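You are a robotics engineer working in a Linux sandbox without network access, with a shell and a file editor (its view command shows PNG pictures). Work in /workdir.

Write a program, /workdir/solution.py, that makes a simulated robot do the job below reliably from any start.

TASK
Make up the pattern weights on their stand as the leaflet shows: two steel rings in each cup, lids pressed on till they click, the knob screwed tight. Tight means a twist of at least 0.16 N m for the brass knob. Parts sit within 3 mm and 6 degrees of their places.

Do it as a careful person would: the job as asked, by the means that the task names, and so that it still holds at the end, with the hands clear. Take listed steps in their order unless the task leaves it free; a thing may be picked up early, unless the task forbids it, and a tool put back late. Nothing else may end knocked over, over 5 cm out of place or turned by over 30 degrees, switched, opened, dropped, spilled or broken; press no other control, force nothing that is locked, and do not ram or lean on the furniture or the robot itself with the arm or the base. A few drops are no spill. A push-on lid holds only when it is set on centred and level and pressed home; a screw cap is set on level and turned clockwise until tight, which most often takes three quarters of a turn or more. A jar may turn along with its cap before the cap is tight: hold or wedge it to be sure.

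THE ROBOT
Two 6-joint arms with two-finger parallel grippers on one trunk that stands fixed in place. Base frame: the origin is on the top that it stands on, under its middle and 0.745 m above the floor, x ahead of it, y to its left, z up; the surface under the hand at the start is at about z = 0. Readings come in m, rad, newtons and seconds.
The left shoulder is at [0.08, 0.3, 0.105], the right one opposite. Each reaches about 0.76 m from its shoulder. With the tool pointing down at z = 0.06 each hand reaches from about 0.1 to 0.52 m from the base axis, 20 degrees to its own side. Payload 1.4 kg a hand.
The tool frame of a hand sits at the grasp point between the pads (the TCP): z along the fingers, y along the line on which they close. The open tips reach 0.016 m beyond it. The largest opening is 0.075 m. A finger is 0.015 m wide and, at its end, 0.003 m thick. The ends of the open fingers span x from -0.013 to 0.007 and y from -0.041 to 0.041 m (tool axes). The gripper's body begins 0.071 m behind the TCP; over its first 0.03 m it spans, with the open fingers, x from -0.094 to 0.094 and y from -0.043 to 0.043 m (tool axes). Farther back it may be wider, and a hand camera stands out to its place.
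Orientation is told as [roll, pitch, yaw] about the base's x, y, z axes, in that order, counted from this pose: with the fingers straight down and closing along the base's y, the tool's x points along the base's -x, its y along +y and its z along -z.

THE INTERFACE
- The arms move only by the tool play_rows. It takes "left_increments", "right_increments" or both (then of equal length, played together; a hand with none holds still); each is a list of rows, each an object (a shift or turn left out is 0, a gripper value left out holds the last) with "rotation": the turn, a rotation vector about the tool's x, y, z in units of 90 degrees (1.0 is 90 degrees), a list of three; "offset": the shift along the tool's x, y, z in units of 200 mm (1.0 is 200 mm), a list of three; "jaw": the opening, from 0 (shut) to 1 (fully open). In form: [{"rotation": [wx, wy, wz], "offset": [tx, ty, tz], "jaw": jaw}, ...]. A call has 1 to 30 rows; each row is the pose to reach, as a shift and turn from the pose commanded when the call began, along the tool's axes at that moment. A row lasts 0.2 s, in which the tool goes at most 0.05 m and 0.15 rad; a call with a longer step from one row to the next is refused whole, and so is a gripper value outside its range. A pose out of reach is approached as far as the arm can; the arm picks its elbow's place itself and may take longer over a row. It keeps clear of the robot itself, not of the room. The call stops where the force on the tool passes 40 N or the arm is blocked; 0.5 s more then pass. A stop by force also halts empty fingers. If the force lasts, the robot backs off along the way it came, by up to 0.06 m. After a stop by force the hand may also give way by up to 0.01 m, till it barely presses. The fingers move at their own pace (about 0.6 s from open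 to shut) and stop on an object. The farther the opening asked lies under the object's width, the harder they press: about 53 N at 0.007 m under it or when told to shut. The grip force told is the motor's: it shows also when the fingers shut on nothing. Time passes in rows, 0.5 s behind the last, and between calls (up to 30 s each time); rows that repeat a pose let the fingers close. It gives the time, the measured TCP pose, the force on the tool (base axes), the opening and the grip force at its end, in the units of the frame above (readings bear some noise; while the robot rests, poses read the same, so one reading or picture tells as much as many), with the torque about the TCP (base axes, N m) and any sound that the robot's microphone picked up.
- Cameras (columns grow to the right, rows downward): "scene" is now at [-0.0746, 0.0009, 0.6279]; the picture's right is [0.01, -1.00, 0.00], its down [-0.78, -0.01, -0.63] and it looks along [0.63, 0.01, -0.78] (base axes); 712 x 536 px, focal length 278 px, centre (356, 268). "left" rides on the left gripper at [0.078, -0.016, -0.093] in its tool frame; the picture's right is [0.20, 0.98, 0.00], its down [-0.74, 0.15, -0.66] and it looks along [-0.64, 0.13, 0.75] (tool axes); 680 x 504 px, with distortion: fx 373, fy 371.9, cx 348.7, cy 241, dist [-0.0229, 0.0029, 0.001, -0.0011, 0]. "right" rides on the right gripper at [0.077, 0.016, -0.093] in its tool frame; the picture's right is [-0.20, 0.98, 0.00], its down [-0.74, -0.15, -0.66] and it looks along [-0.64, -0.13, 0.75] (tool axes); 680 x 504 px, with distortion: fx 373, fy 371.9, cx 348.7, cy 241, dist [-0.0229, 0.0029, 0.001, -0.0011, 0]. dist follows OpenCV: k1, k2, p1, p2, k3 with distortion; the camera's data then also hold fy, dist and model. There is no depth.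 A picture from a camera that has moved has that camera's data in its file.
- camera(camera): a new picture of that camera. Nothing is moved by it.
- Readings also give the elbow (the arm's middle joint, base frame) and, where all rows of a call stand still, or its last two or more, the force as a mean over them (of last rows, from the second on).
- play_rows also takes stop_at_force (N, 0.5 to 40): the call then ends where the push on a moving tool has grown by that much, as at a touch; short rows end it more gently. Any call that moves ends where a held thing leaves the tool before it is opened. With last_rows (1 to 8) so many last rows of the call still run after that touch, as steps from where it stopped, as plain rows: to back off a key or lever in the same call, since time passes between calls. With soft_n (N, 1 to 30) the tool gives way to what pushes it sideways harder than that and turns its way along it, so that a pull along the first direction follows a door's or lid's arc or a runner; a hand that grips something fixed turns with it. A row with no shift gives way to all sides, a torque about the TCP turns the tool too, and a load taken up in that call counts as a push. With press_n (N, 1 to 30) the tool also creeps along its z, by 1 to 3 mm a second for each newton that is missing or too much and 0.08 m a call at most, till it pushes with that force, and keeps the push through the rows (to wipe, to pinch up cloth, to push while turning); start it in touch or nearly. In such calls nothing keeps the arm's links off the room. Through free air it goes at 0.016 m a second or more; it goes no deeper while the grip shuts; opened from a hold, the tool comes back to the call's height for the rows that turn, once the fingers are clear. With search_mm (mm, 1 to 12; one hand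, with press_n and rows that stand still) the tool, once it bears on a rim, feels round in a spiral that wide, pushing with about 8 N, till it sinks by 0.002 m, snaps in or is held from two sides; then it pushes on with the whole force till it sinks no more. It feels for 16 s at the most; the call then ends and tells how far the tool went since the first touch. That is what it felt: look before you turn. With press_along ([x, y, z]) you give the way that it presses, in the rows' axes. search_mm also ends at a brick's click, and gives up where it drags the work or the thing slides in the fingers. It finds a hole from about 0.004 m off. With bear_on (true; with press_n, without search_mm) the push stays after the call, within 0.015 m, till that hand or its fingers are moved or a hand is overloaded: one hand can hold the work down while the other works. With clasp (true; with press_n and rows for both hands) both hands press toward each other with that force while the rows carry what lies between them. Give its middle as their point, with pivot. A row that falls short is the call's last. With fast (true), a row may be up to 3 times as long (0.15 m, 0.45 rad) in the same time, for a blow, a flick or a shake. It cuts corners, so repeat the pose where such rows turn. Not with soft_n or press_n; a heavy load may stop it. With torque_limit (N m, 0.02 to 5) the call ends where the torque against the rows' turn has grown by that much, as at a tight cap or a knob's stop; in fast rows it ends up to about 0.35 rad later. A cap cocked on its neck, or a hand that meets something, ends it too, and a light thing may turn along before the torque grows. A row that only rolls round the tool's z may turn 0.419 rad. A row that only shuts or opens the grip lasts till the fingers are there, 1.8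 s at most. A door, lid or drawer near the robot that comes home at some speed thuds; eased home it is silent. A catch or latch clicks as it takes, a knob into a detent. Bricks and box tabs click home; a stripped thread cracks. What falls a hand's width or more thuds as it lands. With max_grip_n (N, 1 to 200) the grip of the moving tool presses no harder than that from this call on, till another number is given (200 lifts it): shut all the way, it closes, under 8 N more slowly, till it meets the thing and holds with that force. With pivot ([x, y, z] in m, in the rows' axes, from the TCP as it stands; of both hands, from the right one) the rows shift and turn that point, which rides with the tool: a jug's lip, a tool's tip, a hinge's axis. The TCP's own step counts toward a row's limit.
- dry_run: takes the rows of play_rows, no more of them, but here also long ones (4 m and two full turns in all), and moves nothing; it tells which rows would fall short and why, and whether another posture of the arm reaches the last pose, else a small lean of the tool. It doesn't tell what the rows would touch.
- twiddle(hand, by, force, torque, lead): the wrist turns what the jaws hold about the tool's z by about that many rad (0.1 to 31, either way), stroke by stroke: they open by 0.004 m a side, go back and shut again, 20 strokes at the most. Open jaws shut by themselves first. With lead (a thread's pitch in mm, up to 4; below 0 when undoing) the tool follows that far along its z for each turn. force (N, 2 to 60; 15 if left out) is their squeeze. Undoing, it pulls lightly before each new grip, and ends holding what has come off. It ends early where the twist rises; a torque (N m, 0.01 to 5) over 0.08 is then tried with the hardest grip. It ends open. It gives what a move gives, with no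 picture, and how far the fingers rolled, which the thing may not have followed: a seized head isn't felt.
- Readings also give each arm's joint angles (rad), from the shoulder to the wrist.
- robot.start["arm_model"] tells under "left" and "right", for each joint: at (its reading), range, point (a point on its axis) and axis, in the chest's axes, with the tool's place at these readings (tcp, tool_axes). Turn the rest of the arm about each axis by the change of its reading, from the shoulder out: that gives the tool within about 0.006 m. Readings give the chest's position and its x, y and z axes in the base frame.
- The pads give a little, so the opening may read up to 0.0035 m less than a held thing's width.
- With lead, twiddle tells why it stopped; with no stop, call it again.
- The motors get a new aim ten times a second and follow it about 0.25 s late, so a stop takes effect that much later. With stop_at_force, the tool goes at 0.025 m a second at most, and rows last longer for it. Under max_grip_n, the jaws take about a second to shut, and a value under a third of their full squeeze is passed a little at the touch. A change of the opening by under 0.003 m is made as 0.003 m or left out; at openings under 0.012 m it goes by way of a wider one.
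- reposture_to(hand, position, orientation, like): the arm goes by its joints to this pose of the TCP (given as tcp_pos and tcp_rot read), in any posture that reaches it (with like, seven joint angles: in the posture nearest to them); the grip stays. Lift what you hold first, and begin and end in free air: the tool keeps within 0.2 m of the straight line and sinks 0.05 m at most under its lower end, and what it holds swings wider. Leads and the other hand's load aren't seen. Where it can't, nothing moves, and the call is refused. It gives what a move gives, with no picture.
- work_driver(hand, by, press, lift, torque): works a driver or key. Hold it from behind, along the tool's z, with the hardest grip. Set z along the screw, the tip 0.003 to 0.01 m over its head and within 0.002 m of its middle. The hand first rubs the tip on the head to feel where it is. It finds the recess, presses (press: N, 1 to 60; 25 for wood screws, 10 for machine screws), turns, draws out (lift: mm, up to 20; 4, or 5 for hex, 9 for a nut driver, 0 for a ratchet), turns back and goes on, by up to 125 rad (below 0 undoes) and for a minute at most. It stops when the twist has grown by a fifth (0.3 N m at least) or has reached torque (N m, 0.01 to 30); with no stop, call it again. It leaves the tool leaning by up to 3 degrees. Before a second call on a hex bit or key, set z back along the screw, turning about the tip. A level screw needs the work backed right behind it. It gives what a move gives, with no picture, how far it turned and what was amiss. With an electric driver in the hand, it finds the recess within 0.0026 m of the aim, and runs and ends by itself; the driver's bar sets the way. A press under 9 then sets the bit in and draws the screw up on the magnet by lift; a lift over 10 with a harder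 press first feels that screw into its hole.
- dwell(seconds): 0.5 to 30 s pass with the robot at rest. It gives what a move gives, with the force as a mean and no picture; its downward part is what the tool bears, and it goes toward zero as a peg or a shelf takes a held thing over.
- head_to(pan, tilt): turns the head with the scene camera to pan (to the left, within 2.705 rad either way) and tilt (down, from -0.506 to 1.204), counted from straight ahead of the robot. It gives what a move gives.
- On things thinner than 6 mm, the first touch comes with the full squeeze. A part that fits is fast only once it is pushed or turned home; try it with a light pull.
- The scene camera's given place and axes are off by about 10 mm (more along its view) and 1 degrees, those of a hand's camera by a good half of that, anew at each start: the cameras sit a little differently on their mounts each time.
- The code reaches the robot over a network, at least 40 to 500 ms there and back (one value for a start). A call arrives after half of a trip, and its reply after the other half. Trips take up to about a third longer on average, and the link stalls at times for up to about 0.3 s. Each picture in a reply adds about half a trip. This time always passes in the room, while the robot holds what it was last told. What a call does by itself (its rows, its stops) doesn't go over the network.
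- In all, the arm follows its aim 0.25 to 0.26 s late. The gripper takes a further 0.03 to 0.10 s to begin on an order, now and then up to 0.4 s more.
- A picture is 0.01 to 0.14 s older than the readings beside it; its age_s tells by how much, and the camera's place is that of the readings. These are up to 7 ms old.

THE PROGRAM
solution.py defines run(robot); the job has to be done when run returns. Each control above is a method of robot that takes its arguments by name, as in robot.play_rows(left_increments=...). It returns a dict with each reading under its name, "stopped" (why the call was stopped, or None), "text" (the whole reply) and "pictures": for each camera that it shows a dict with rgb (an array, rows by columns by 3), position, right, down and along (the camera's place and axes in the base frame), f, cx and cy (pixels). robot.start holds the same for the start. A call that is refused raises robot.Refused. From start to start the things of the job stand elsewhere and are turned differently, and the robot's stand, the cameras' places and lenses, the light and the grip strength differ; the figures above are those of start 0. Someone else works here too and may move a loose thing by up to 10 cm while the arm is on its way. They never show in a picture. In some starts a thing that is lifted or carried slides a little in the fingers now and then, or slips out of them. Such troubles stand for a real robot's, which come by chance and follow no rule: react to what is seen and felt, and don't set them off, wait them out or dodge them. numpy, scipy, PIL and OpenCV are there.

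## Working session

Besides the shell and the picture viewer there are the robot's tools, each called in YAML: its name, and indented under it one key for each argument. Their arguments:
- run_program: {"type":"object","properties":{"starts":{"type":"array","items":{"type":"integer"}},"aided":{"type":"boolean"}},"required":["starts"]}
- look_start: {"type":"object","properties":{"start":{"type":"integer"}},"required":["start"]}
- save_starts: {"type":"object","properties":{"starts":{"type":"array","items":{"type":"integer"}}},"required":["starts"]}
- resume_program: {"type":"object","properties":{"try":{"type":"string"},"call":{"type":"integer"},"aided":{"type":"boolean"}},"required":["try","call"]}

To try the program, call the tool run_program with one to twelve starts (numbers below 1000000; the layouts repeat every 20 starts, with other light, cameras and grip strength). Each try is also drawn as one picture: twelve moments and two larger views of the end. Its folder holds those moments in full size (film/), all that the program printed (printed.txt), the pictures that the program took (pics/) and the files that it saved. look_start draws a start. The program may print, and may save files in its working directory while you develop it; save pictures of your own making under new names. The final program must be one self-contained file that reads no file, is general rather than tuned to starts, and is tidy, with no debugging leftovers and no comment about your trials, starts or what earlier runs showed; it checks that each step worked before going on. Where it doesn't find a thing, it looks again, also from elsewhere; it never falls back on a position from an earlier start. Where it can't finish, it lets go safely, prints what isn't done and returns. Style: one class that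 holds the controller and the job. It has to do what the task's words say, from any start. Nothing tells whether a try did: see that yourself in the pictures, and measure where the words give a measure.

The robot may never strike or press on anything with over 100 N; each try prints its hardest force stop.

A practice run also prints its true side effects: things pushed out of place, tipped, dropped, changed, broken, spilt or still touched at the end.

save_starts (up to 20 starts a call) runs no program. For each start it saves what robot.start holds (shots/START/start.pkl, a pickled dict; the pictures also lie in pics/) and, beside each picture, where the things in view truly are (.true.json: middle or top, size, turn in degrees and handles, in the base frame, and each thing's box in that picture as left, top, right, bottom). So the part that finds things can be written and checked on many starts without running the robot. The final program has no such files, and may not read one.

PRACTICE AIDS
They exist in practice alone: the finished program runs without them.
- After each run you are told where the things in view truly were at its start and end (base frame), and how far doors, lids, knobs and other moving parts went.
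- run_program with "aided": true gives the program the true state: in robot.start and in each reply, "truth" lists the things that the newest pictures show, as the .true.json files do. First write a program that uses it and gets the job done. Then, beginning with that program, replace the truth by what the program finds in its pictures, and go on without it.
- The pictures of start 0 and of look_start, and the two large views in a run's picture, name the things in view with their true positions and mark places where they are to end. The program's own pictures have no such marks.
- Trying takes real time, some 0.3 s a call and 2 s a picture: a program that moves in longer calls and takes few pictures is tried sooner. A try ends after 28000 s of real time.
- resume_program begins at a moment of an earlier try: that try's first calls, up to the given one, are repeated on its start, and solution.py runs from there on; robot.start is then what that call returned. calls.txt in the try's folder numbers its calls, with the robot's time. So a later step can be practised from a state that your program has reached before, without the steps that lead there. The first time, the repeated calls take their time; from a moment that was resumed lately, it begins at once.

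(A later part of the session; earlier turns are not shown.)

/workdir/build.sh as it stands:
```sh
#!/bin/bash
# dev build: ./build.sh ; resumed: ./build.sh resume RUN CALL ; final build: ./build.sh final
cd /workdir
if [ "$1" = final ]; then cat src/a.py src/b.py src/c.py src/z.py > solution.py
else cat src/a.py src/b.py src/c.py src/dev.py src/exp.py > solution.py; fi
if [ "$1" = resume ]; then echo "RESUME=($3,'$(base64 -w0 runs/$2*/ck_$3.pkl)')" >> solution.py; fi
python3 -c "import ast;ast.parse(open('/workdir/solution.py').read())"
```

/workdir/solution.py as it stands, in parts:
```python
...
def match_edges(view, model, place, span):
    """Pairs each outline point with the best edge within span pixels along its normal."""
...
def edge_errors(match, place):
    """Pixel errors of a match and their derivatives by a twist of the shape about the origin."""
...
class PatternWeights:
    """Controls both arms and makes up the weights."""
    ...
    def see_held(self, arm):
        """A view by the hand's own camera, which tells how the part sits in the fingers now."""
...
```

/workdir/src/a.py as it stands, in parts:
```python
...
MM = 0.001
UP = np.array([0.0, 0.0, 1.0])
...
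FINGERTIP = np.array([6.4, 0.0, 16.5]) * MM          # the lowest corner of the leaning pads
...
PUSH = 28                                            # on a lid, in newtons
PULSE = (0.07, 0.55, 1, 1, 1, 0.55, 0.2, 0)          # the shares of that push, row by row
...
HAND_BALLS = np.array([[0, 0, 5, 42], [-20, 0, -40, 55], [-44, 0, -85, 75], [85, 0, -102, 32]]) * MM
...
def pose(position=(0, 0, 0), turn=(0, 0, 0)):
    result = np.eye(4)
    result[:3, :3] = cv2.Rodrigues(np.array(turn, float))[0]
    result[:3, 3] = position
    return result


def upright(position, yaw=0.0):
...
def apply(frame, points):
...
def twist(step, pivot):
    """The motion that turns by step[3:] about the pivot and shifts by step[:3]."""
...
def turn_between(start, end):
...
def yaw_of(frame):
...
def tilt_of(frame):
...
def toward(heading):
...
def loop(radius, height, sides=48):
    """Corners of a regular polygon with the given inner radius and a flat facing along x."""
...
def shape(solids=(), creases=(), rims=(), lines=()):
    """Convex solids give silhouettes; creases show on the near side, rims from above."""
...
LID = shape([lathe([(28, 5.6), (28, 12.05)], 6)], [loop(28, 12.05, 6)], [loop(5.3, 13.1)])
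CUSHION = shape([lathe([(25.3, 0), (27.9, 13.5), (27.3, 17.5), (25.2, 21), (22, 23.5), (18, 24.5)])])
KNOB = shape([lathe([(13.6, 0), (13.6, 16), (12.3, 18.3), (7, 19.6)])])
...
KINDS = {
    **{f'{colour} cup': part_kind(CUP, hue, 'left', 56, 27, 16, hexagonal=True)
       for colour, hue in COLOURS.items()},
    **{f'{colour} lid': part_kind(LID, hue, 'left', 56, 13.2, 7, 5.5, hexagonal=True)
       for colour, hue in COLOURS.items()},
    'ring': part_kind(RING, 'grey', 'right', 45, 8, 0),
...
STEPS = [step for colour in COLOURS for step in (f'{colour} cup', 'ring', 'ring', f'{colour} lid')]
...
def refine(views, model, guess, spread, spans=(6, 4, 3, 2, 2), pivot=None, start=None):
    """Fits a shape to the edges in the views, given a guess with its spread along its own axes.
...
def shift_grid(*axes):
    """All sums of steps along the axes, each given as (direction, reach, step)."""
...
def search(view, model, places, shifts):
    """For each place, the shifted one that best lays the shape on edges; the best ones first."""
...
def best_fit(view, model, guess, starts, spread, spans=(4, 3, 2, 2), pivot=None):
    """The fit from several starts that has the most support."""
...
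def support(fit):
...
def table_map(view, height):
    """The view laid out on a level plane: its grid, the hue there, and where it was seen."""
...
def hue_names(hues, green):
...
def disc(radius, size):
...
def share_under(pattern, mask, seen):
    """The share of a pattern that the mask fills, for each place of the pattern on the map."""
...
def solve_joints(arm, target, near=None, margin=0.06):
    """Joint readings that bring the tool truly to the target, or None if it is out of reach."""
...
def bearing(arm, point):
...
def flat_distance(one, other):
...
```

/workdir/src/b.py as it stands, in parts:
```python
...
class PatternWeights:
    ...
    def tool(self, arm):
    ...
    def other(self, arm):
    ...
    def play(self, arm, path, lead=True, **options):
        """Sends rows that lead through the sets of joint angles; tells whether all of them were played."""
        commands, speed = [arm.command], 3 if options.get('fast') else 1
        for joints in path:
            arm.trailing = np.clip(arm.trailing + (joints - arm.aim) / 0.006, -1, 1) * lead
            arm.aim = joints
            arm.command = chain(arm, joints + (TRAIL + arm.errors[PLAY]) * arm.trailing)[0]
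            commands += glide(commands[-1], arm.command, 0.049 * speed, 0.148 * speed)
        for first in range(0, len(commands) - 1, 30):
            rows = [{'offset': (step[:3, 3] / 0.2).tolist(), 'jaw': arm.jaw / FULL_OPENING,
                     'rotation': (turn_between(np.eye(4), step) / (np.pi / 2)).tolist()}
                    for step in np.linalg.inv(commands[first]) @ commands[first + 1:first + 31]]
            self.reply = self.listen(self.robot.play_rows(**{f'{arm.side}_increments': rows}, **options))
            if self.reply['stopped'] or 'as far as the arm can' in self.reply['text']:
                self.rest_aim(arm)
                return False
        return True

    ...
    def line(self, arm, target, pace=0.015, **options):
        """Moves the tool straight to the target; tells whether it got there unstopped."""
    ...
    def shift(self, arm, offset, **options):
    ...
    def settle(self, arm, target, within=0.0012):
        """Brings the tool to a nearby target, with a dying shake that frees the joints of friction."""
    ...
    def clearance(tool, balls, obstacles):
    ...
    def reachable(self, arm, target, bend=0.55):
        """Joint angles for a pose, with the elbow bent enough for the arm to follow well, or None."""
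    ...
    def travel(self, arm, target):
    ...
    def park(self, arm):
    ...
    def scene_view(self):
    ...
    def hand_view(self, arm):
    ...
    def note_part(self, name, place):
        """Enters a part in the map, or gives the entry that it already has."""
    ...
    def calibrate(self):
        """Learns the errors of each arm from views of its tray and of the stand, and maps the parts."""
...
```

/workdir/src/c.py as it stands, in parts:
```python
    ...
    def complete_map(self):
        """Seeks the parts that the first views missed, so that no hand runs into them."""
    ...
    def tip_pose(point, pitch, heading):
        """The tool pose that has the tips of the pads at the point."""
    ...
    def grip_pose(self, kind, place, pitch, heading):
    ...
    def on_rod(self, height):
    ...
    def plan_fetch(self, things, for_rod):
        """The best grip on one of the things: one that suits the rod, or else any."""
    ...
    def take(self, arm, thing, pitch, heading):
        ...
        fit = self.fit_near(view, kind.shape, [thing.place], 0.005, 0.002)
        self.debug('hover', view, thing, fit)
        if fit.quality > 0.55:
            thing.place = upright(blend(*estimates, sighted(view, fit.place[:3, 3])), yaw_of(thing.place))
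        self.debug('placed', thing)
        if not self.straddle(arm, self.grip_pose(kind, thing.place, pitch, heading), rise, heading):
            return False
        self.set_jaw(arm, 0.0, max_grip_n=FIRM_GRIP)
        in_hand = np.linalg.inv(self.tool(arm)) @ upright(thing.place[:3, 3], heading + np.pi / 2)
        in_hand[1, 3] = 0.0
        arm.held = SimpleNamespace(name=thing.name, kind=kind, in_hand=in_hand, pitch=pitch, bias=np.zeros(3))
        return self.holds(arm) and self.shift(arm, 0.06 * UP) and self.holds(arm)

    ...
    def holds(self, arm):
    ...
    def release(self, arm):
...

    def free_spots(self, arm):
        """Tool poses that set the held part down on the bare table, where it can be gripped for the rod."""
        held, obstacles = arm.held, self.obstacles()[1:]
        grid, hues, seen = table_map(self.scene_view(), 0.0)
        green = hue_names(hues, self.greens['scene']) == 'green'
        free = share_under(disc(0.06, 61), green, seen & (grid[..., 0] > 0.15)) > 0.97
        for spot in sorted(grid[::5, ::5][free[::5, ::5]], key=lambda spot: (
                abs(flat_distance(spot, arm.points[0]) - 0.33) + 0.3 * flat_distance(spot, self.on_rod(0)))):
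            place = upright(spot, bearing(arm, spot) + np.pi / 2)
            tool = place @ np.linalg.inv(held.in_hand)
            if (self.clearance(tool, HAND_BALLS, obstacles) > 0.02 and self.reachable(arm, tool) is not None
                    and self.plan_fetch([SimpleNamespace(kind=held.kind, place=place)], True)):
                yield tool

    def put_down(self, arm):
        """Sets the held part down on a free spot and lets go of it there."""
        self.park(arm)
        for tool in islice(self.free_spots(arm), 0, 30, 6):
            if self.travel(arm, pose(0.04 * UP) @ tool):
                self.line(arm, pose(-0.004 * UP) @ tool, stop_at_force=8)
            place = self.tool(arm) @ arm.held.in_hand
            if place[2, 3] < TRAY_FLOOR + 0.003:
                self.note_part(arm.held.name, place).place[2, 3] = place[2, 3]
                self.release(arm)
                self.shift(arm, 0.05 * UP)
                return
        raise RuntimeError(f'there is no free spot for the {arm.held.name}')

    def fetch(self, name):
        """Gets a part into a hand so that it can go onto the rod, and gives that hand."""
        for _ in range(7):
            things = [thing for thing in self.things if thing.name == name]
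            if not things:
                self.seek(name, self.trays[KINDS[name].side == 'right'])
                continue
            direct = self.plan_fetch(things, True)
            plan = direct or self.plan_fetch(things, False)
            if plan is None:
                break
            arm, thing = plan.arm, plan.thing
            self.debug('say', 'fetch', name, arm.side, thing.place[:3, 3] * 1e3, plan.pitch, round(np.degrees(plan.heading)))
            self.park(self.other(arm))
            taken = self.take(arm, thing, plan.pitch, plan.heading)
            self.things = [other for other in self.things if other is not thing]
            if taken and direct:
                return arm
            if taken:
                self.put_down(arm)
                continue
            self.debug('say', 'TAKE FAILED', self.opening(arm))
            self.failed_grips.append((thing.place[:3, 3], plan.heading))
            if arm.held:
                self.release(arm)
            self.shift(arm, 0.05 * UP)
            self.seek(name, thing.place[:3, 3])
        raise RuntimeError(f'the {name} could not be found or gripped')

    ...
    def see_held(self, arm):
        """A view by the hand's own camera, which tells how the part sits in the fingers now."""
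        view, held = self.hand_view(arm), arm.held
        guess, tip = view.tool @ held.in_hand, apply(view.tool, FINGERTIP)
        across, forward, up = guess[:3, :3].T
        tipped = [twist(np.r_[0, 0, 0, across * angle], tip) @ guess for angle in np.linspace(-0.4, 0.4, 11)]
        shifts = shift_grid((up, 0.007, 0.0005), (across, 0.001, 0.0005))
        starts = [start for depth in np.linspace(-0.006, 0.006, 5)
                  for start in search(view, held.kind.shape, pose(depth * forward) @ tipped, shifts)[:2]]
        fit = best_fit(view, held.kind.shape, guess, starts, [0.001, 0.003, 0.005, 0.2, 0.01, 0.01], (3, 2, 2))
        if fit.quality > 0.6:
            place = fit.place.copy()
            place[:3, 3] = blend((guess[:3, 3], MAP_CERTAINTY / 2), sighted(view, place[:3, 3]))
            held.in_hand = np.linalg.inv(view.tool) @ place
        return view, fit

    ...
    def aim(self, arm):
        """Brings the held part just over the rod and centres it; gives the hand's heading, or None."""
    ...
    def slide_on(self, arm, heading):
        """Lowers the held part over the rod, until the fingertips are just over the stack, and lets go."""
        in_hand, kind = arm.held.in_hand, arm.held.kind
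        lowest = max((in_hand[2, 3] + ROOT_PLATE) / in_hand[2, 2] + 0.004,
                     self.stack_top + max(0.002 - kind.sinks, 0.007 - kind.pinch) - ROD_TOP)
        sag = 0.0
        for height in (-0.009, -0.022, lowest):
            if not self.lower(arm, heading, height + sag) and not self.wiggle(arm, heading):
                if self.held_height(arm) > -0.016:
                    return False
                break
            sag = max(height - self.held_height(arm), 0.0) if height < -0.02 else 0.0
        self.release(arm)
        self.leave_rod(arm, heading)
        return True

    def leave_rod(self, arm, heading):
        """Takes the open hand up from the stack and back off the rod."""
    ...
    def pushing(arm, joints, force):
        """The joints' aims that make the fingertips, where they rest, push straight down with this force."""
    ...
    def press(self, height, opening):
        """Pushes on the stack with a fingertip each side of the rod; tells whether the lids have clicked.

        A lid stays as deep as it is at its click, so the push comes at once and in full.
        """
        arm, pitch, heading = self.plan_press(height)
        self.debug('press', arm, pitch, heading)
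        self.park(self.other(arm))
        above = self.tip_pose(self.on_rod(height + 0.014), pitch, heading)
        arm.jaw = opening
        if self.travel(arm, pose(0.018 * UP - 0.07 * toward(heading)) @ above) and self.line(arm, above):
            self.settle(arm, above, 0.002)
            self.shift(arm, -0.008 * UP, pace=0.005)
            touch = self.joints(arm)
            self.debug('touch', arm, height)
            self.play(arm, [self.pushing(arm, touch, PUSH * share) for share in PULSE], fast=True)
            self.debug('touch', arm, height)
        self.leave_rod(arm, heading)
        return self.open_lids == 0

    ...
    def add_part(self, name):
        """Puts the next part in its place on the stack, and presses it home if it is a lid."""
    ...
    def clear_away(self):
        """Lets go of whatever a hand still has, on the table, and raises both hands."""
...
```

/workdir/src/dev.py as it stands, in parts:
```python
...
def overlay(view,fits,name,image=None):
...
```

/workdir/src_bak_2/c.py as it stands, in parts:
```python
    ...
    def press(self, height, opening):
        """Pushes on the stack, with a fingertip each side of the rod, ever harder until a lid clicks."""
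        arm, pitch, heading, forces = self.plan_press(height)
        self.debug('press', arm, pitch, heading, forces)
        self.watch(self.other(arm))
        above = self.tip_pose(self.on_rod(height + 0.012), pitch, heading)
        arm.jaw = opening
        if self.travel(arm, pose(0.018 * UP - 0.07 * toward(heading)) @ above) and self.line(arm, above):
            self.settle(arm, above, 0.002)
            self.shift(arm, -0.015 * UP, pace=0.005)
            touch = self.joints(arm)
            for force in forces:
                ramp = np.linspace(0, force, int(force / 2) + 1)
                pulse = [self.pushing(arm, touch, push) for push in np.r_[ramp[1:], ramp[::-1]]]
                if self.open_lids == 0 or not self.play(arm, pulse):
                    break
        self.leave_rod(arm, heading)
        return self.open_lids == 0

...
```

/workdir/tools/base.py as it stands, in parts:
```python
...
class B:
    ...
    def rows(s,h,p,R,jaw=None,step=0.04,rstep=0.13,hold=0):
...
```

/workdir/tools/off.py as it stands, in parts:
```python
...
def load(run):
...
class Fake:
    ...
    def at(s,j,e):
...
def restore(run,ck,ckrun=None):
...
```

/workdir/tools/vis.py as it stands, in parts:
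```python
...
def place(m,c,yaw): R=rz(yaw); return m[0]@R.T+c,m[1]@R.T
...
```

View /workdir/my/t.png

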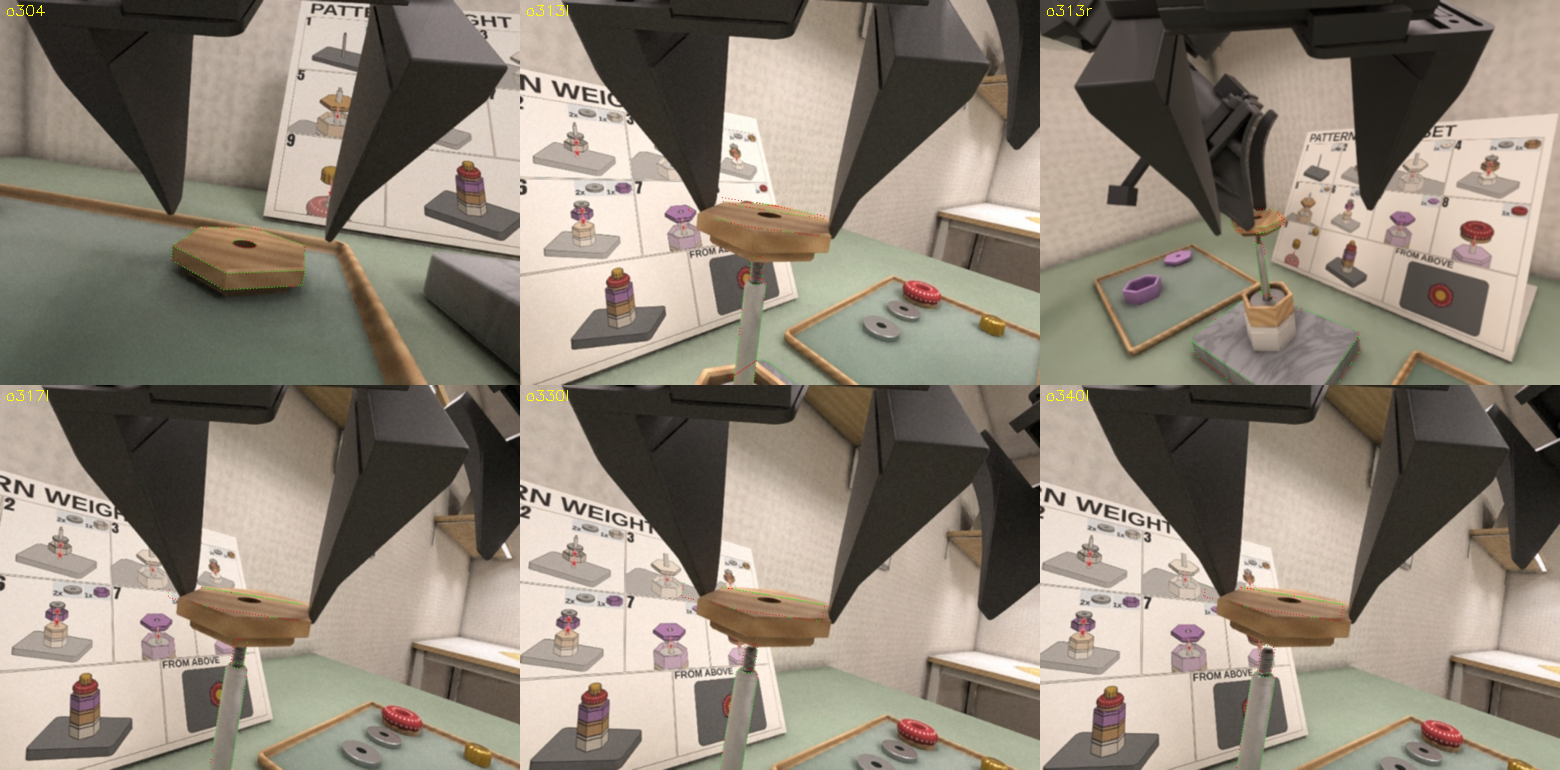

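```bash
cd /workdir; sed -n '343,374p' runs/045_start7/calls.txt | tr '\n' ';' | sed 's/play_rows/p/g'; echo; cat > my/p5.py <<'E'
import sys;sys.path.insert(0,'/workdir/tools')
from off import *
d,st,log=load('045_start7')
for e in log:
    if e[0]>330:
        T=e[3].get('truth',[])
        print(e[0],e[2],[(t['name'],(np.array(t['centre'])*1e3).round().tolist(),t['yaw']) for t in T if t['name'] in('weight stand','cup tray')],e[4]['left_tcp_pos'],e[4]['left_tcp_rot'])
E
python3 my/p5.py; ls runs/045_start7/film runs/045_start7/ck*
```

```text
343 863.0 s p;344 869.3 s p;345 869.4 s camera;346 875.5 s p;347 878.3 s p;348 880.1 s p;349 883.1 s p;350 884.8 s p;351 887.8 s p;352 889.6 s p;353 891.0 s p;354 893.9 s p;355 895.7 s p;356 897.1 s p;357 900.0 s p;358 906.8 s p;359 908.2 s p;360 908.4 s camera;361 914.4 s p;362 915.9 s p;363 918.6 s p;364 920.4 s p;365 921.8 s p;366 924.7 s p;367 926.5 s p;368 927.9 s p;369 930.9 s p;370 932.6 s p;371 935.6 s p;372 937.6 s p;373 940.6 s p;
339 {'camera': 'left'} [('weight stand', [360.0, -6.0, 83.0], -84.0)] [0.3513, -0.0121, 0.2087] [-0.035, -0.954, -0.873]
340 {'camera': 'right'} [('weight stand', [360.0, -6.0, 83.0], -84.0)] [0.3513, -0.0121, 0.2087] [-0.035, -0.954, -0.873]
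345 {'camera': 'scene'} [('weight stand', [360.0, -6.0, 83.0], -84.0), ('cup tray', [344.0, 280.0, 7.0], -93.0)] [0.2345, 0.5203, 0.2353] [-0.012, -0.6, 0.911]
360 {'camera': 'scene'} [('weight stand', [384.0, 1.0, 83.0], -101.0), ('cup tray', [348.0, 294.0, 7.0], -93.0)] [0.2349, 0.5206, 0.2336] [-0.009, -0.593, 0.914]
runs/045_start7/ck_130.pkl
runs/045_start7/ck_163.pkl
runs/045_start7/ck_205.pkl
runs/045_start7/ck_233.pkl
runs/045_start7/ck_264.pkl
runs/045_start7/ck_296.pkl
runs/045_start7/ck_48.pkl
runs/045_start7/ck_77.pkl

runs/045_start7/film:
00_0s.png
01_32s.png
02_70s.png
03_111s.png
04_167s.png
05_237s.png
06_294s.png
07_414s.png
08_574s.png
09_716s.png
10_840s.png
11_941s.png
```

View /workdir/runs/045_start7/film.png

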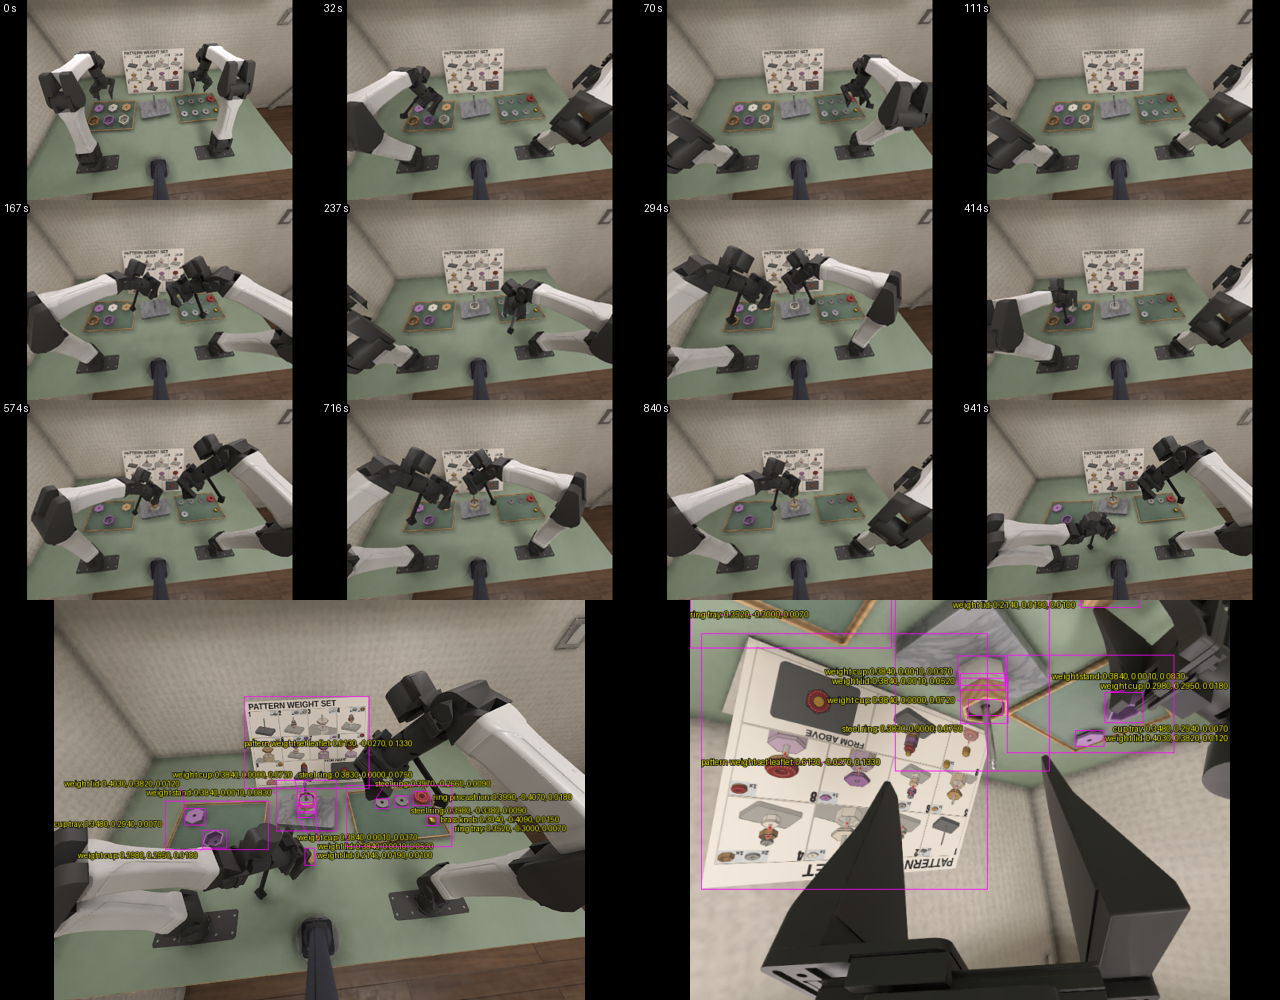

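```bash
cd /workdir; cat > my/p6.py <<'E'
import sys;sys.path.insert(0,'/workdir/tools')
from off import *
j,f,E=restore('045_start7',296)
f.at(j,E[312]);arm=j.arms['left']
print(E[312][2],arm.held.in_hand[:3,3]*1e3)
view=j.hand_view(arm);held=arm.held
guess,tip=view.tool@held.in_hand,apply(view.tool,FINGERTIP)
across,forward,up=guess[:3,:3].T
print('guess',guess[:3,3]*1e3,np.degrees(tilt_of(guess)),[t for t in f.truth if t['name']=='weight lid'][0])
res=[]
for dz in np.arange(-8,3,1.):
  for dx in (-6,-3,0,3,6):
    st=pose(dz*1e-3*up+dx*1e-3*forward)@guess
    ft=refine([view],held.kind.shape,guess,[0.001,0.003,0.005,0.2,0.01,0.01],(3,2,2),None,st)
    rel=np.linalg.inv(guess)@ft.place
    res.append((round(support(ft),1),round(ft.quality,2),ft.count,(rel[:3,3]*1e3).round(1),np.degrees(turn_between(np.eye(4),rel)).round(1),ft))
res.sort(key=lambda r:-r[0])
for r in res[:8]: print(r[:5])
ft=refine([view],held.kind.shape,guess,[0.003,0.005,0.005,0.2,0.1,0.1],(6,4,3,2,2),None,res[0][5].place);rel=np.linalg.inv(guess)@ft.place
print(ft.quality,ft.count,(rel[:3,3]*1e3).round(1),np.degrees(turn_between(np.eye(4),rel)).round(1))
overlay(view,[res[0][5]],'my/a.jpg');overlay(view,[ft],'my/b.jpg')
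a,b=cv2.imread('my/a.jpg'),cv2.imread('my/b.jpg');cv2.imwrite('my/t.png',np.hstack([a[440:760,400:900],b[440:760,400:900]]))
E
python3 my/p6.py
```

```text
{'camera': 'left'} [ 9.  0. 21.]
guess [359.2  -5.9 177.4] 0.16873101707453814 {'name': 'weight lid', 'centre': [0.36, -0.005, 0.052], 'size': [0.056, 0.065, 0.014], 'yaw': -143.0, 'tilt': 0, 'foot_top_z': [0.045, 0.059]}
(np.float64(31.6), np.float64(0.78), 139, array([-0.5, -2.7, -1.9]), array([-0.3,  0.2,  0.1]))
(np.float64(31.4), np.float64(0.77), 141, array([-0.4, -1.3, -1.5]), array([-0.,  0.,  0.]))
(np.float64(29.0), np.float64(0.76), 140, array([-0.4, -1.3, -1.5]), array([ 0. , -0. ,  0.1]))
(np.float64(28.6), np.float64(0.76), 137, array([-0.5, -2.7, -1.9]), array([-0.3,  0.2,  0.1]))
(np.float64(24.6), np.float64(0.73), 137, array([-0.5, -2.7, -1.9]), array([-0.4,  0.2,  0.1]))
(np.float64(24.6), np.float64(0.73), 137, array([-0.5, -2.7, -1.9]), array([-0.4,  0.2,  0.1]))
(np.float64(13.7), np.float64(0.64), 146, array([-0.1,  2.9, -0.5]), array([0.4, 0.5, 0. ]))
(np.float64(11.1), np.float64(0.63), 147, array([ 0. ,  3.9, -0.2]), array([ 0.5,  0.5, -0. ]))
0.7664233576642335 137 [-0.4 -2.8 -1.9] [-0.4  0.2  0.4]
```

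View /workdir/my/t.png

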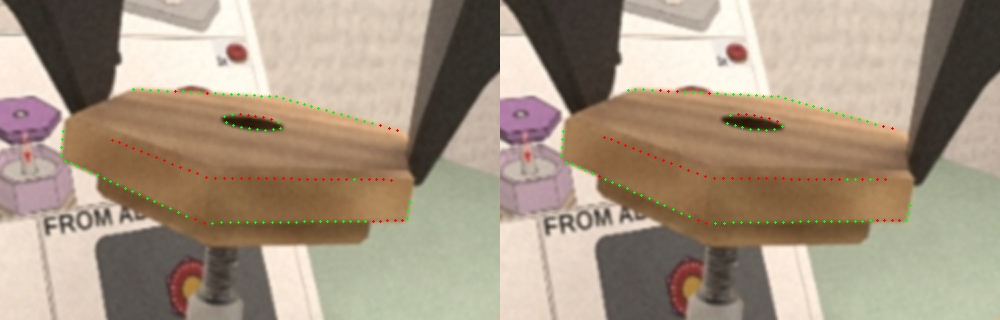

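```bash
cd /workdir; cp solution.py my/old_solution.py; python3 - <<'E'
s=open('src/a.py').read()
s=s.replace('''CUSHION = shape(''','''HELD_LID = shape(LID.solids, LID.creases + [loop(23.9, 0.1, 6)], LID.rims)
CUSHION = shape(''')
open('src/a.py','w').write(s)
c=open('src/c.py').read()
a=c.index('        tipped = [twist(np.r_[0, 0, 0, across'); b=c.index('        if fit.quality > 0.6:\n            place = fit.place.copy()')
c=c[:a]+'''        model = HELD_LID if held.kind.shape is LID else held.kind.shape
        shifts, fits = shift_grid((up, 0.007, 0.0005), (across, 0.001, 0.0005)), []
        for angle in np.arange(-5, 6) * 0.08:
            tipped = twist(np.r_[0, 0, 0, across * angle], tip) @ guess
            starts = search(view, model, [pose(depth * MM * forward) @ tipped for depth in range(-6, 7, 3)], shifts)
            fits.append(best_fit(view, model, guess, starts[:1 if angle else 5],
                                 [0.001, 0.003, 0.005, 0.2, 0.01, 0.01], (3, 2, 2)))
        fit = max(fits, key=lambda fit: support(fit) - 0.3 * fit.count * np.linalg.norm(turn_between(guess, fit.place)))
'''+c[b:]
open('src/c.py','w').write(c)
E
./build.sh; cat > my/p7.py <<'E'
import sys;sys.path.insert(0,'/workdir/tools');sys.path.insert(0,'/workdir/my')
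from off import *
import old_solution as O, copy
for run in sys.argv[1:]:
    ck=min(int(p.split('_')[-1][:-4]) for p in glob.glob(f'runs/{run}/ck_*'))
    j,f,E=restore(run,ck);f.quiet=True;rows=[]
    for n,e in E.items():
        side=e[2]['camera']
        if side=='scene' or e[5][side][1] is None: continue
        out=[]
        for fn in (O.PatternWeights.see_held,PatternWeights.see_held):
            e2=e[:5]+(copy.deepcopy(e[5]),);f.at(j,e2);arm=j.arms[side];arm.held.kind=KINDS[arm.held.name]
            t0=time.time();view,fit=fn(j,arm);dt=time.time()-t0
            P=view.tool@arm.held.in_hand;c=apply(P,[0,0,arm.held.kind.height/2])
            T=[t for t in f.truth if np.linalg.norm(np.array(t['centre'])-c)<.02]
            out.append((fit.quality,np.degrees(tilt_of(P)),T[0]['tilt'] if T else -1,(c-T[0]['centre'])*1e3 if T else np.zeros(3)))
        rows.append((n,arm.held.name,out))
    for n,name,(o,w) in rows:
        if abs(o[1]-o[2])>3 or abs(w[1]-w[2])>3 or w[0]<.68 or np.abs(o[3]-w[3]).max()>1.5: print(run,n,name,'true',o[2],'old %.2f %.1f'%o[:2],o[3],'new %.2f %.1f'%w[:2],w[3])
    print(run,len(rows),'lid q old/new',np.mean([(o[0],w[0]) for n,name,(o,w) in rows if 'lid' in name],0)*100,'dt %.1f'%dt)
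E
(python3 my/p7.py 045_start7 045_start0 045_start3 045_start8 045_start10 045_start11 045_start12 045_start14 > my/a.txt 2>&1 &  python3 my/p7.py 044_start0 044_start1 044_start2 044_start3 044_start4 044_start5 044_start6 044_start13 > my/b.txt 2>&1; wait); cat my/a.txt my/b.txt | cut -c1-170
```

```text
045_start7 312 wooden lid true 1 old 0.62 9.6 [1.5 3.  7. ] new 0.78 0.2 [-1.5  2.7  4.2]
045_start7 316 wooden lid true 8 old 0.69 2.9 [1.1 3.4 6.3] new 0.68 9.8 [-1.6  2.3  4.3]
045_start7 329 wooden lid true 11 old 0.68 0.3 [2.1 4.9 5.9] new 0.62 11.8 [-1.4  2.6  4. ]
045_start7 339 wooden lid true 11 old 0.65 0.3 [1.7 5.5 6. ] new 0.42 0.3 [1.8 5.4 5.8]
045_start7 12 lid q old/new [69.1 66.2] dt 0.2
045_start0 170 white lid true 1 old 0.66 0.5 [4.5 0.2 2. ] new 0.66 0.5 [4.6 0.2 2.1]
045_start0 14 lid q old/new [80.7 75.1] dt 0.2
045_start3 19 lid q old/new [78.9 72.8] dt 0.2
045_start8 14 lid q old/new [83.8 82.2] dt 0.2
045_start10 14 lid q old/new [80.  74.7] dt 0.2
045_start11 60 white cup true 1 old 0.67 0.5 [3.  0.2 2.4] new 0.67 0.5 [3.  0.2 2.4]
045_start11 14 lid q old/new [84.1 85.2] dt 0.2
045_start12 548 knob true 2 old 0.94 5.2 [2.1 0.1 2.6] new 0.81 0.6 [ 1.4 -0.4  2.4]
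045_start12 14 lid q old/new [81.4 80.6] dt 0.2
045_start14 17 lid q old/new [76.6 83. ] dt 0.2
044_start0 14 lid q old/new [80.6 76.2] dt 0.2
044_start1 16 lid q old/new [82.9 79.3] dt 0.2
044_start2 15 lid q old/new [79.5 79.6] dt 0.2
044_start3 321 wooden lid true 1 old 0.64 14.4 [0.7 2.9 5.4] new 0.66 1.0 [-0.6  3.2  5.3]
044_start3 324 wooden lid true 14 old 0.67 2.9 [0.1 2.5 6.9] new 0.63 15.3 [-0.9  3.4  5.1]
044_start3 535 knob true 1 old 0.89 4.3 [ 1.4 -0.3  2.5] new 0.89 4.1 [ 1.4 -0.3  2.5]
044_start3 23 lid q old/new [72.4 71.1] dt 0.2
044_start4 292 wooden lid true 1 old 0.67 11.5 [2.8 0.1 3.2] new 0.74 1.0 [1.  1.4 1.4]
044_start4 297 wooden lid true 11 old 0.72 0.3 [2.5 0.6 4.8] new 0.70 12.4 [1.2 1.4 2.6]
044_start4 503 knob true 1 old 0.94 4.7 [1.6 0.  1.4] new 0.82 1.2 [ 1.2 -1.   1.2]
044_start4 15 lid q old/new [71.4 74.1] dt 0.2
044_start5 14 lid q old/new [79.4 80.1] dt 0.2
044_start6 60 white cup true 1 old 0.83 4.7 [ 3.7  0.2 -0.1] new 0.76 1.2 [3.6 0.3 1.2]
044_start6 513 knob true 1 old 0.82 4.3 [1.7 0.1 2.5] new 0.82 4.3 [1.7 0.1 2.5]
044_start6 14 lid q old/new [79.1 72.8] dt 0.2
044_start13 14 lid q old/new [79.7 79.3] dt 0.2
```

```bash
cd /workdir; cat > my/p8.py <<'E'
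import sys;sys.path.insert(0,'/workdir/tools')
from off import *
import solution as S, copy
V=[]
for run in ['045_start7','045_start0','045_start3','045_start8','045_start10','045_start11','045_start12','045_start14','044_start1','044_start2']:
    ck=min(int(p.split('_')[-1][:-4]) for p in glob.glob(f'runs/{run}/ck_*'))
    j,f,E=restore(run,ck);f.quiet=True
    for n,e in E.items():
        side=e[2]['camera']
        if side=='scene' or e[5][side][1] is None or 'lid' not in e[5][side][1].name: continue
        f.at(j,e);arm=j.arms[side];arm.held.kind=KINDS[arm.held.name];S.HELD_LID=LID
        view,fit=j.see_held(arm)
        if fit.quality>.75: V.append((view,fit.place))
print(len(V))
for h in (0,0.4,0.8,1.2):
    row=[]
    for r in np.arange(20.5,24.6,.5):
        q=[]
        for v,P in V:
            m=match_edges(v,shape(creases=[loop(r,h,6)]),P,2)
            q.append(np.mean((np.abs(edge_errors(m,P)[0])<1)&(m.weights>.3)))
        row.append(np.mean(q))
    print(h,np.array(row)*100)
E
python3 my/p8.py
```

```text
33
0 [25.1 24.8 17.4 25.7 75.3 86.8 41.9 16.7 14.1]
0.4 [16.9 18.7 24.6 26.  14.8 56.4 80.3 64.5 26.5]
0.8 [18.2 16.  14.8 20.4 28.6 20.7 27.1 69.8 67.5]
1.2 [30.9 24.9 19.8 13.6 14.9 25.7 26.5 24.3 47. ]
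```

```bash
cd /workdir; python3 - <<'E'
s=open('src/a.py').read()
s=s.replace('[loop(23.9, 0.1, 6)]','[loop(23, 0, 6)]').replace("56, 13.2, 7, 5.5,","56, 13.2, 5, 5.5,")
open('src/a.py','w').write(s)
c=open('src/c.py').read()
a=c.index('    def free_spots(self, arm):'); b=c.index('    def fetch(self, name):')
c=c[:a]+'''    def free_spots(self, arm):
        """Free places for the held part, where it can be gripped for the rod, each with its tool pose."""
        held, obstacles = arm.held, self.obstacles()[1:]
        grid, hues, seen = table_map(self.scene_view(), 0.0)
        green, seen = hue_names(hues, self.greens['scene']) == 'green', seen & (grid[..., 0] > 0.15)
        spots = sorted(grid[::8, ::8][share_under(disc(0.06, 61), green, seen)[::8, ::8] > 0.97],
                       key=lambda spot: abs(flat_distance(spot, arm.points[0]) - 0.33)
                       + 0.3 * flat_distance(spot, self.on_rod(0)))
        choices = [(upright(spot, bearing(arm, spot) + np.pi / 2), 0.02) for spot in spots]
        if green[flat_distance(grid, held.origin[:3, 3]) < 0.02].mean() > 0.9:
            choices.insert(0, (held.origin, -1.0))
        for place, room in choices:
            tool = self.grip_pose(held.kind, place, held.pitch - 0.03, yaw_of(place) - np.pi / 2)
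            if (self.clearance(tool, HAND_BALLS, obstacles) > room and self.reachable(arm, tool) is not None
                    and self.plan_fetch([SimpleNamespace(kind=held.kind, place=place)], True)):
                yield place, tool

    def put_down(self, arm):
        """Sets the held part down, where it came from or on another free spot, and lets go of it."""
        self.park(self.other(arm))
        self.park(arm)
        for place, tool in islice(self.free_spots(arm), 4):
            if self.travel(arm, pose(0.06 * UP) @ tool):
                self.line(arm, pose(-0.002 * UP) @ tool, stop_at_force=8)
            self.debug('say', 'put down', place[:3, 3] * 1e3, (self.tool(arm) - tool)[:3, 3] * 1e3)
            arrived = np.linalg.norm((self.tool(arm) - tool)[:3, 3]) < 0.01
            if arrived:
                self.note_part(arm.held.name, place).place = place
            if arrived or not self.holds(arm):
                self.release(arm)
            self.shift(arm, 0.06 * UP)
            if arm.held is None:
                return
        raise RuntimeError(f'there is no free spot for the {arm.held.name}')

'''+c[b:]
c=c.replace('''        in_hand = np.linalg.inv(self.tool(arm)) @ upright(thing.place[:3, 3], heading + np.pi / 2)
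        in_hand[1, 3] = 0.0
        arm.held = SimpleNamespace(name=thing.name, kind=kind, in_hand=in_hand, pitch=pitch, bias=np.zeros(3))
''','''        origin = upright(thing.place[:3, 3], heading + np.pi / 2)
        arm.held = SimpleNamespace(name=thing.name, kind=kind, origin=origin, pitch=pitch, bias=np.zeros(3),
                                   in_hand=np.linalg.inv(self.tool(arm)) @ origin)
        arm.held.in_hand[1, 3] = 0.0
''')
a=c.index('        above = self.tip_pose(self.on_rod(height + 0.014)'); b=c.index("        self.leave_rod(arm, heading)\n        return self.open_lids == 0")
c=c[:a]+'''        above = self.tip_pose(self.on_rod(height + 0.012), pitch, heading)
        arm.jaw = opening
        if self.travel(arm, pose(0.018 * UP - 0.07 * toward(heading)) @ above) and self.line(arm, above):
            self.settle(arm, above, 0.002)
            touch = solve_joints(arm, pose(-0.009 * UP) @ above, arm.aim, 0.0)
            self.debug('touch', arm, height)
            self.play(arm, [self.pushing(arm, touch, PUSH * share) for share in PULSE], fast=True)
            self.debug('touch', arm, height)
'''+c[b:]
open('src/c.py','w').write(c)
E
cat > src/exp.py <<'E'
def experiment(j):
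    # put-down trial: each kind once to its origin and once to a free spot, then the job
    j.calibrate();j.complete_map()
    for name in ('white lid','ring','white cup'):
        arm=j.fetch(name);j.aim(arm);j.put_down(arm)
        arm=j.fetch(name);j.aim(arm);arm.held.origin=upright(j.on_rod(0));j.put_down(arm)
    for name in STEPS[:4]:
        j.add_part(name);j.done.append(name)
    j.clear_away()
E
./build.sh
```

```text
(no output)
```

run_program:
  starts: [7,15,16,19]
  aided: true

```text
start 7: the program ran to its end; ended at 967 s after 373 calls; force stops 0; side effects: none; picture: runs/046_start7/film.png
truly, at the start (base frame, m): weight stand middle [0.36, -0.006, 0.083], turned -84.0 degrees; weight cup middle [0.289, 0.191, 0.018], turned -93.0 degrees; steel ring middle [0.3, -0.196, 0.009], turned -89.0 degrees; steel ring middle [0.395, -0.194, 0.009], turned -89.0 degrees; weight cup middle [0.299, 0.375, 0.018], turned -93.0 degrees; steel ring middle [0.301, -0.268, 0.009], turned -89.0 degrees; steel ring middle [0.396, -0.266, 0.009], turned -89.0 degrees; weight cup middle [0.294, 0.283, 0.018], turned -93.0 degrees; steel ring middle [0.303, -0.34, 0.009], turned -89.0 degrees; steel ring middle [0.398, -0.338, 0.009], turned -89.0 degrees; ring pincushion middle [0.399, -0.407, 0.018], turned -89.0 degrees; weight lid middle [0.394, 0.277, 0.012], turned -93.0 degrees; weight lid middle [0.389, 0.185, 0.012], turned -93.0 degrees; weight lid middle [0.399, 0.369, 0.012], turned -93.0 degrees; brass knob middle [0.304, -0.409, 0.015], turned -89.0 degrees; cup tray middle [0.344, 0.28, 0.007], turned -93.0 degrees
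truly, at the end (base frame, m): weight stand middle [0.36, -0.006, 0.083], turned -84.0 degrees; weight cup middle [0.36, -0.005, 0.037], turned -144.0 degrees; steel ring middle [0.395, -0.194, 0.009], turned -89.0 degrees; weight cup middle [0.299, 0.375, 0.018], turned -93.0 degrees; steel ring middle [0.397, -0.266, 0.009], turned -89.0 degrees; weight cup middle [0.294, 0.283, 0.018], turned -93.0 degrees; steel ring middle [0.303, -0.34, 0.009], turned -89.0 degrees; steel ring middle [0.398, -0.338, 0.009], turned -89.0 degrees; ring pincushion middle [0.399, -0.407, 0.018], turned -89.0 degrees; weight lid middle [0.36, -0.005, 0.052], turned -143.0 degrees; weight lid middle [0.389, 0.185, 0.012], turned -93.0 degrees; weight lid middle [0.399, 0.369, 0.012], turned -93.0 degrees; brass knob middle [0.304, -0.408, 0.015], turned -89.0 degrees; cup tray middle [0.344, 0.28, 0.007], turned -93.0 degrees; ring tray middle [0.352, -0.3, 0.007], turned -89.0 degrees

start 15: the program ran to its end; ended at 460 s after 179 calls; force stops 0; side effects: weights ring0 is still touched; picture: runs/046_start15/film.png
truly, at the start (base frame, m): weight stand middle [0.378, 0.081, 0.083], turned -93.0 degrees; weight cup middle [0.298, 0.271, 0.018], turned -91.0 degrees; steel ring middle [0.272, -0.144, 0.009], turned -71.0 degrees; steel ring middle [0.362, -0.113, 0.009], turned -71.0 degrees; weight cup middle [0.302, 0.455, 0.018], turned -91.0 degrees; steel ring middle [0.295, -0.212, 0.009], turned -71.0 degrees; steel ring middle [0.385, -0.182, 0.009], turned -71.0 degrees; weight cup middle [0.3, 0.363, 0.018], turned -91.0 degrees; steel ring middle [0.319, -0.281, 0.009], turned -71.0 degrees; steel ring middle [0.409, -0.25, 0.009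], turned -71.0 degrees; ring pincushion middle [0.431, -0.315, 0.018], turned -71.0 degrees; weight lid middle [0.4, 0.362, 0.012], turned -91.0 degrees; weight lid middle [0.398, 0.27, 0.012], turned -91.0 degrees; weight lid middle [0.402, 0.454, 0.012], turned -91.0 degrees; brass knob middle [0.341, -0.346, 0.015], turned -71.0 degrees; cup tray middle [0.35, 0.363, 0.007], turned -91.0 degrees
truly, at the end (base frame, m): weight stand middle [0.378, 0.081, 0.083], turned -93.0 degrees; weight cup middle [0.298, 0.271, 0.018], turned -91.0 degrees; steel ring middle [0.166, 0.108, 0.055], turned -30.0 degrees; steel ring middle [0.362, -0.113, 0.009], turned -71.0 degrees; weight cup middle [0.302, 0.455, 0.018], turned -91.0 degrees; steel ring middle [0.385, -0.182, 0.009], turned -71.0 degrees; weight cup middle [0.3, 0.363, 0.018], turned -91.0 degrees; steel ring middle [0.409, -0.25, 0.009], turned -71.0 degrees; ring pincushion middle [0.431, -0.315, 0.018], turned -71.0 degrees; weight lid middle [0.398, 0.27, 0.012], turned -91.0 degrees; weight lid middle [0.402, 0.454, 0.012], turned -91.0 degrees; cup tray middle [0.35, 0.363, 0.007], turned -91.0 degrees; ring tray middle [0.353, -0.227, 0.007], turned -71.0 degrees
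Traceback (most recent call last):
  File "solution.py", line 1756, in run
    try: experiment(j)
         ~~~~~~~~~~^^^
  File "solution.py", line 1807, in experiment
    arm=j.fetch(name);j.aim(arm);arm.held.origin=upright(j.on_rod(0));j.put_down(arm)
                                                                      ~~~~~~~~~~^^^^^
  File "solution.py", line 1236, in put_down
    raise RuntimeError(f'there is no free spot for the {arm.held.name}')
RuntimeError: there is no free spot for the ring

start 16: the program ran to its end; ended at 1132 s after 426 calls; force stops 0; side effects: none; picture: runs/046_start16/film.png
truly, at the start (base frame, m): weight stand middle [0.392, -0.048, 0.083], turned -92.0 degrees; weight cup middle [0.277, 0.17, 0.018], turned -107.0 degrees; steel ring middle [0.321, -0.227, 0.009], turned -97.0 degrees; steel ring middle [0.416, -0.239, 0.009], turned -97.0 degrees; weight cup middle [0.331, 0.345, 0.018], turned -107.0 degrees; steel ring middle [0.313, -0.299, 0.009], turned -97.0 degrees; steel ring middle [0.407, -0.31, 0.009], turned -97.0 degrees; weight cup middle [0.304, 0.257, 0.018], turned -107.0 degrees; steel ring middle [0.304, -0.37, 0.009], turned -97.0 degrees; steel ring middle [0.398, -0.382, 0.009], turned -97.0 degrees; ring pincushion middle [0.39, -0.45, 0.018], turned -97.0 degrees; weight lid middle [0.4, 0.228, 0.012], turned -107.0 degrees; weight lid middle [0.373, 0.14, 0.012], turned -107.0 degrees; weight lid middle [0.427, 0.316, 0.012], turned -107.0 degrees; brass knob middle [0.295, -0.439, 0.015], turned -97.0 degrees; cup tray middle [0.352, 0.243, 0.007], turned -107.0 degrees
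truly, at the end (base frame, m): weight stand middle [0.392, -0.048, 0.083], turned -92.0 degrees; weight cup middle [0.393, -0.048, 0.037], turned -151.0 degrees; steel ring middle [0.314, -0.228, 0.009], turned -95.0 degrees; steel ring middle [0.416, -0.239, 0.009], turned -97.0 degrees; weight cup middle [0.331, 0.345, 0.018], turned -107.0 degrees; steel ring middle [0.407, -0.31, 0.009], turned -97.0 degrees; weight cup middle [0.304, 0.257, 0.018], turned -107.0 degrees; steel ring middle [0.398, -0.382, 0.009], turned -97.0 degrees; ring pincushion middle [0.39, -0.45, 0.018], turned -97.0 degrees; weight lid middle [0.393, -0.048, 0.052], turned -152.0 degrees; weight lid middle [0.373, 0.14, 0.012], turned -107.0 degrees; weight lid middle [0.427, 0.316, 0.012], turned -107.0 degrees; brass knob middle [0.295, -0.439, 0.015], turned -97.0 degrees; ring tray middle [0.358, -0.338, 0.007], turned -97.0 degrees; cup tray middle [0.352, 0.243, 0.007], turned -107.0 degrees

start 19: the program ran to its end; ended at 1161 s after 364 calls; force stops 0; side effects: none; picture: runs/046_start19/film.png
truly, at the start (base frame, m): weight stand middle [0.383, -0.03, 0.083], turned -113.0 degrees; weight cup middle [0.324, 0.202, 0.018], turned -91.0 degrees; steel ring middle [0.294, -0.205, 0.009], turned -90.0 degrees; steel ring middle [0.389, -0.205, 0.009], turned -90.0 degrees; weight cup middle [0.326, 0.386, 0.018], turned -91.0 degrees; steel ring middle [0.294, -0.277, 0.009], turned -90.0 degrees; steel ring middle [0.389, -0.277, 0.009], turned -90.0 degrees; weight cup middle [0.325, 0.294, 0.018], turned -91.0 degrees; steel ring middle [0.295, -0.349, 0.009], turned -90.0 degrees; steel ring middle [0.39, -0.349, 0.009], turned -90.0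 degrees; ring pincushion middle [0.39, -0.418, 0.018], turned -90.0 degrees; weight lid middle [0.425, 0.293, 0.012], turned -91.0 degrees; weight lid middle [0.424, 0.201, 0.012], turned -91.0 degrees; weight lid middle [0.426, 0.385, 0.012], turned -91.0 degrees; brass knob middle [0.295, -0.418, 0.015], turned -90.0 degrees; cup tray middle [0.375, 0.293, 0.007], turned -91.0 degrees
truly, at the end (base frame, m): weight stand middle [0.383, -0.03, 0.083], turned -113.0 degrees; weight cup middle [0.383, -0.03, 0.037], turned -111.0 degrees; steel ring middle [0.389, -0.205, 0.009], turned -90.0 degrees; weight cup middle [0.326, 0.386, 0.018], turned -91.0 degrees; steel ring middle [0.39, -0.277, 0.009], turned -90.0 degrees; weight cup middle [0.325, 0.294, 0.018], turned -91.0 degrees; steel ring middle [0.295, -0.349, 0.009], turned -90.0 degrees; steel ring middle [0.39, -0.349, 0.009], turned -90.0 degrees; ring pincushion middle [0.39, -0.418, 0.018], turned -90.0 degrees; weight lid middle [0.383, -0.03, 0.052], turned -111.0 degrees; weight lid middle [0.424, 0.201, 0.012], turned -91.0 degrees; weight lid middle [0.426, 0.385, 0.012], turned -91.0 degrees; brass knob middle [0.295, -0.418, 0.015], turned -90.0 degrees; ring tray middle [0.345, -0.31, 0.007], turned -90.0 degrees; cup tray middle [0.375, 0.293, 0.007], turned -91.0 degrees
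```

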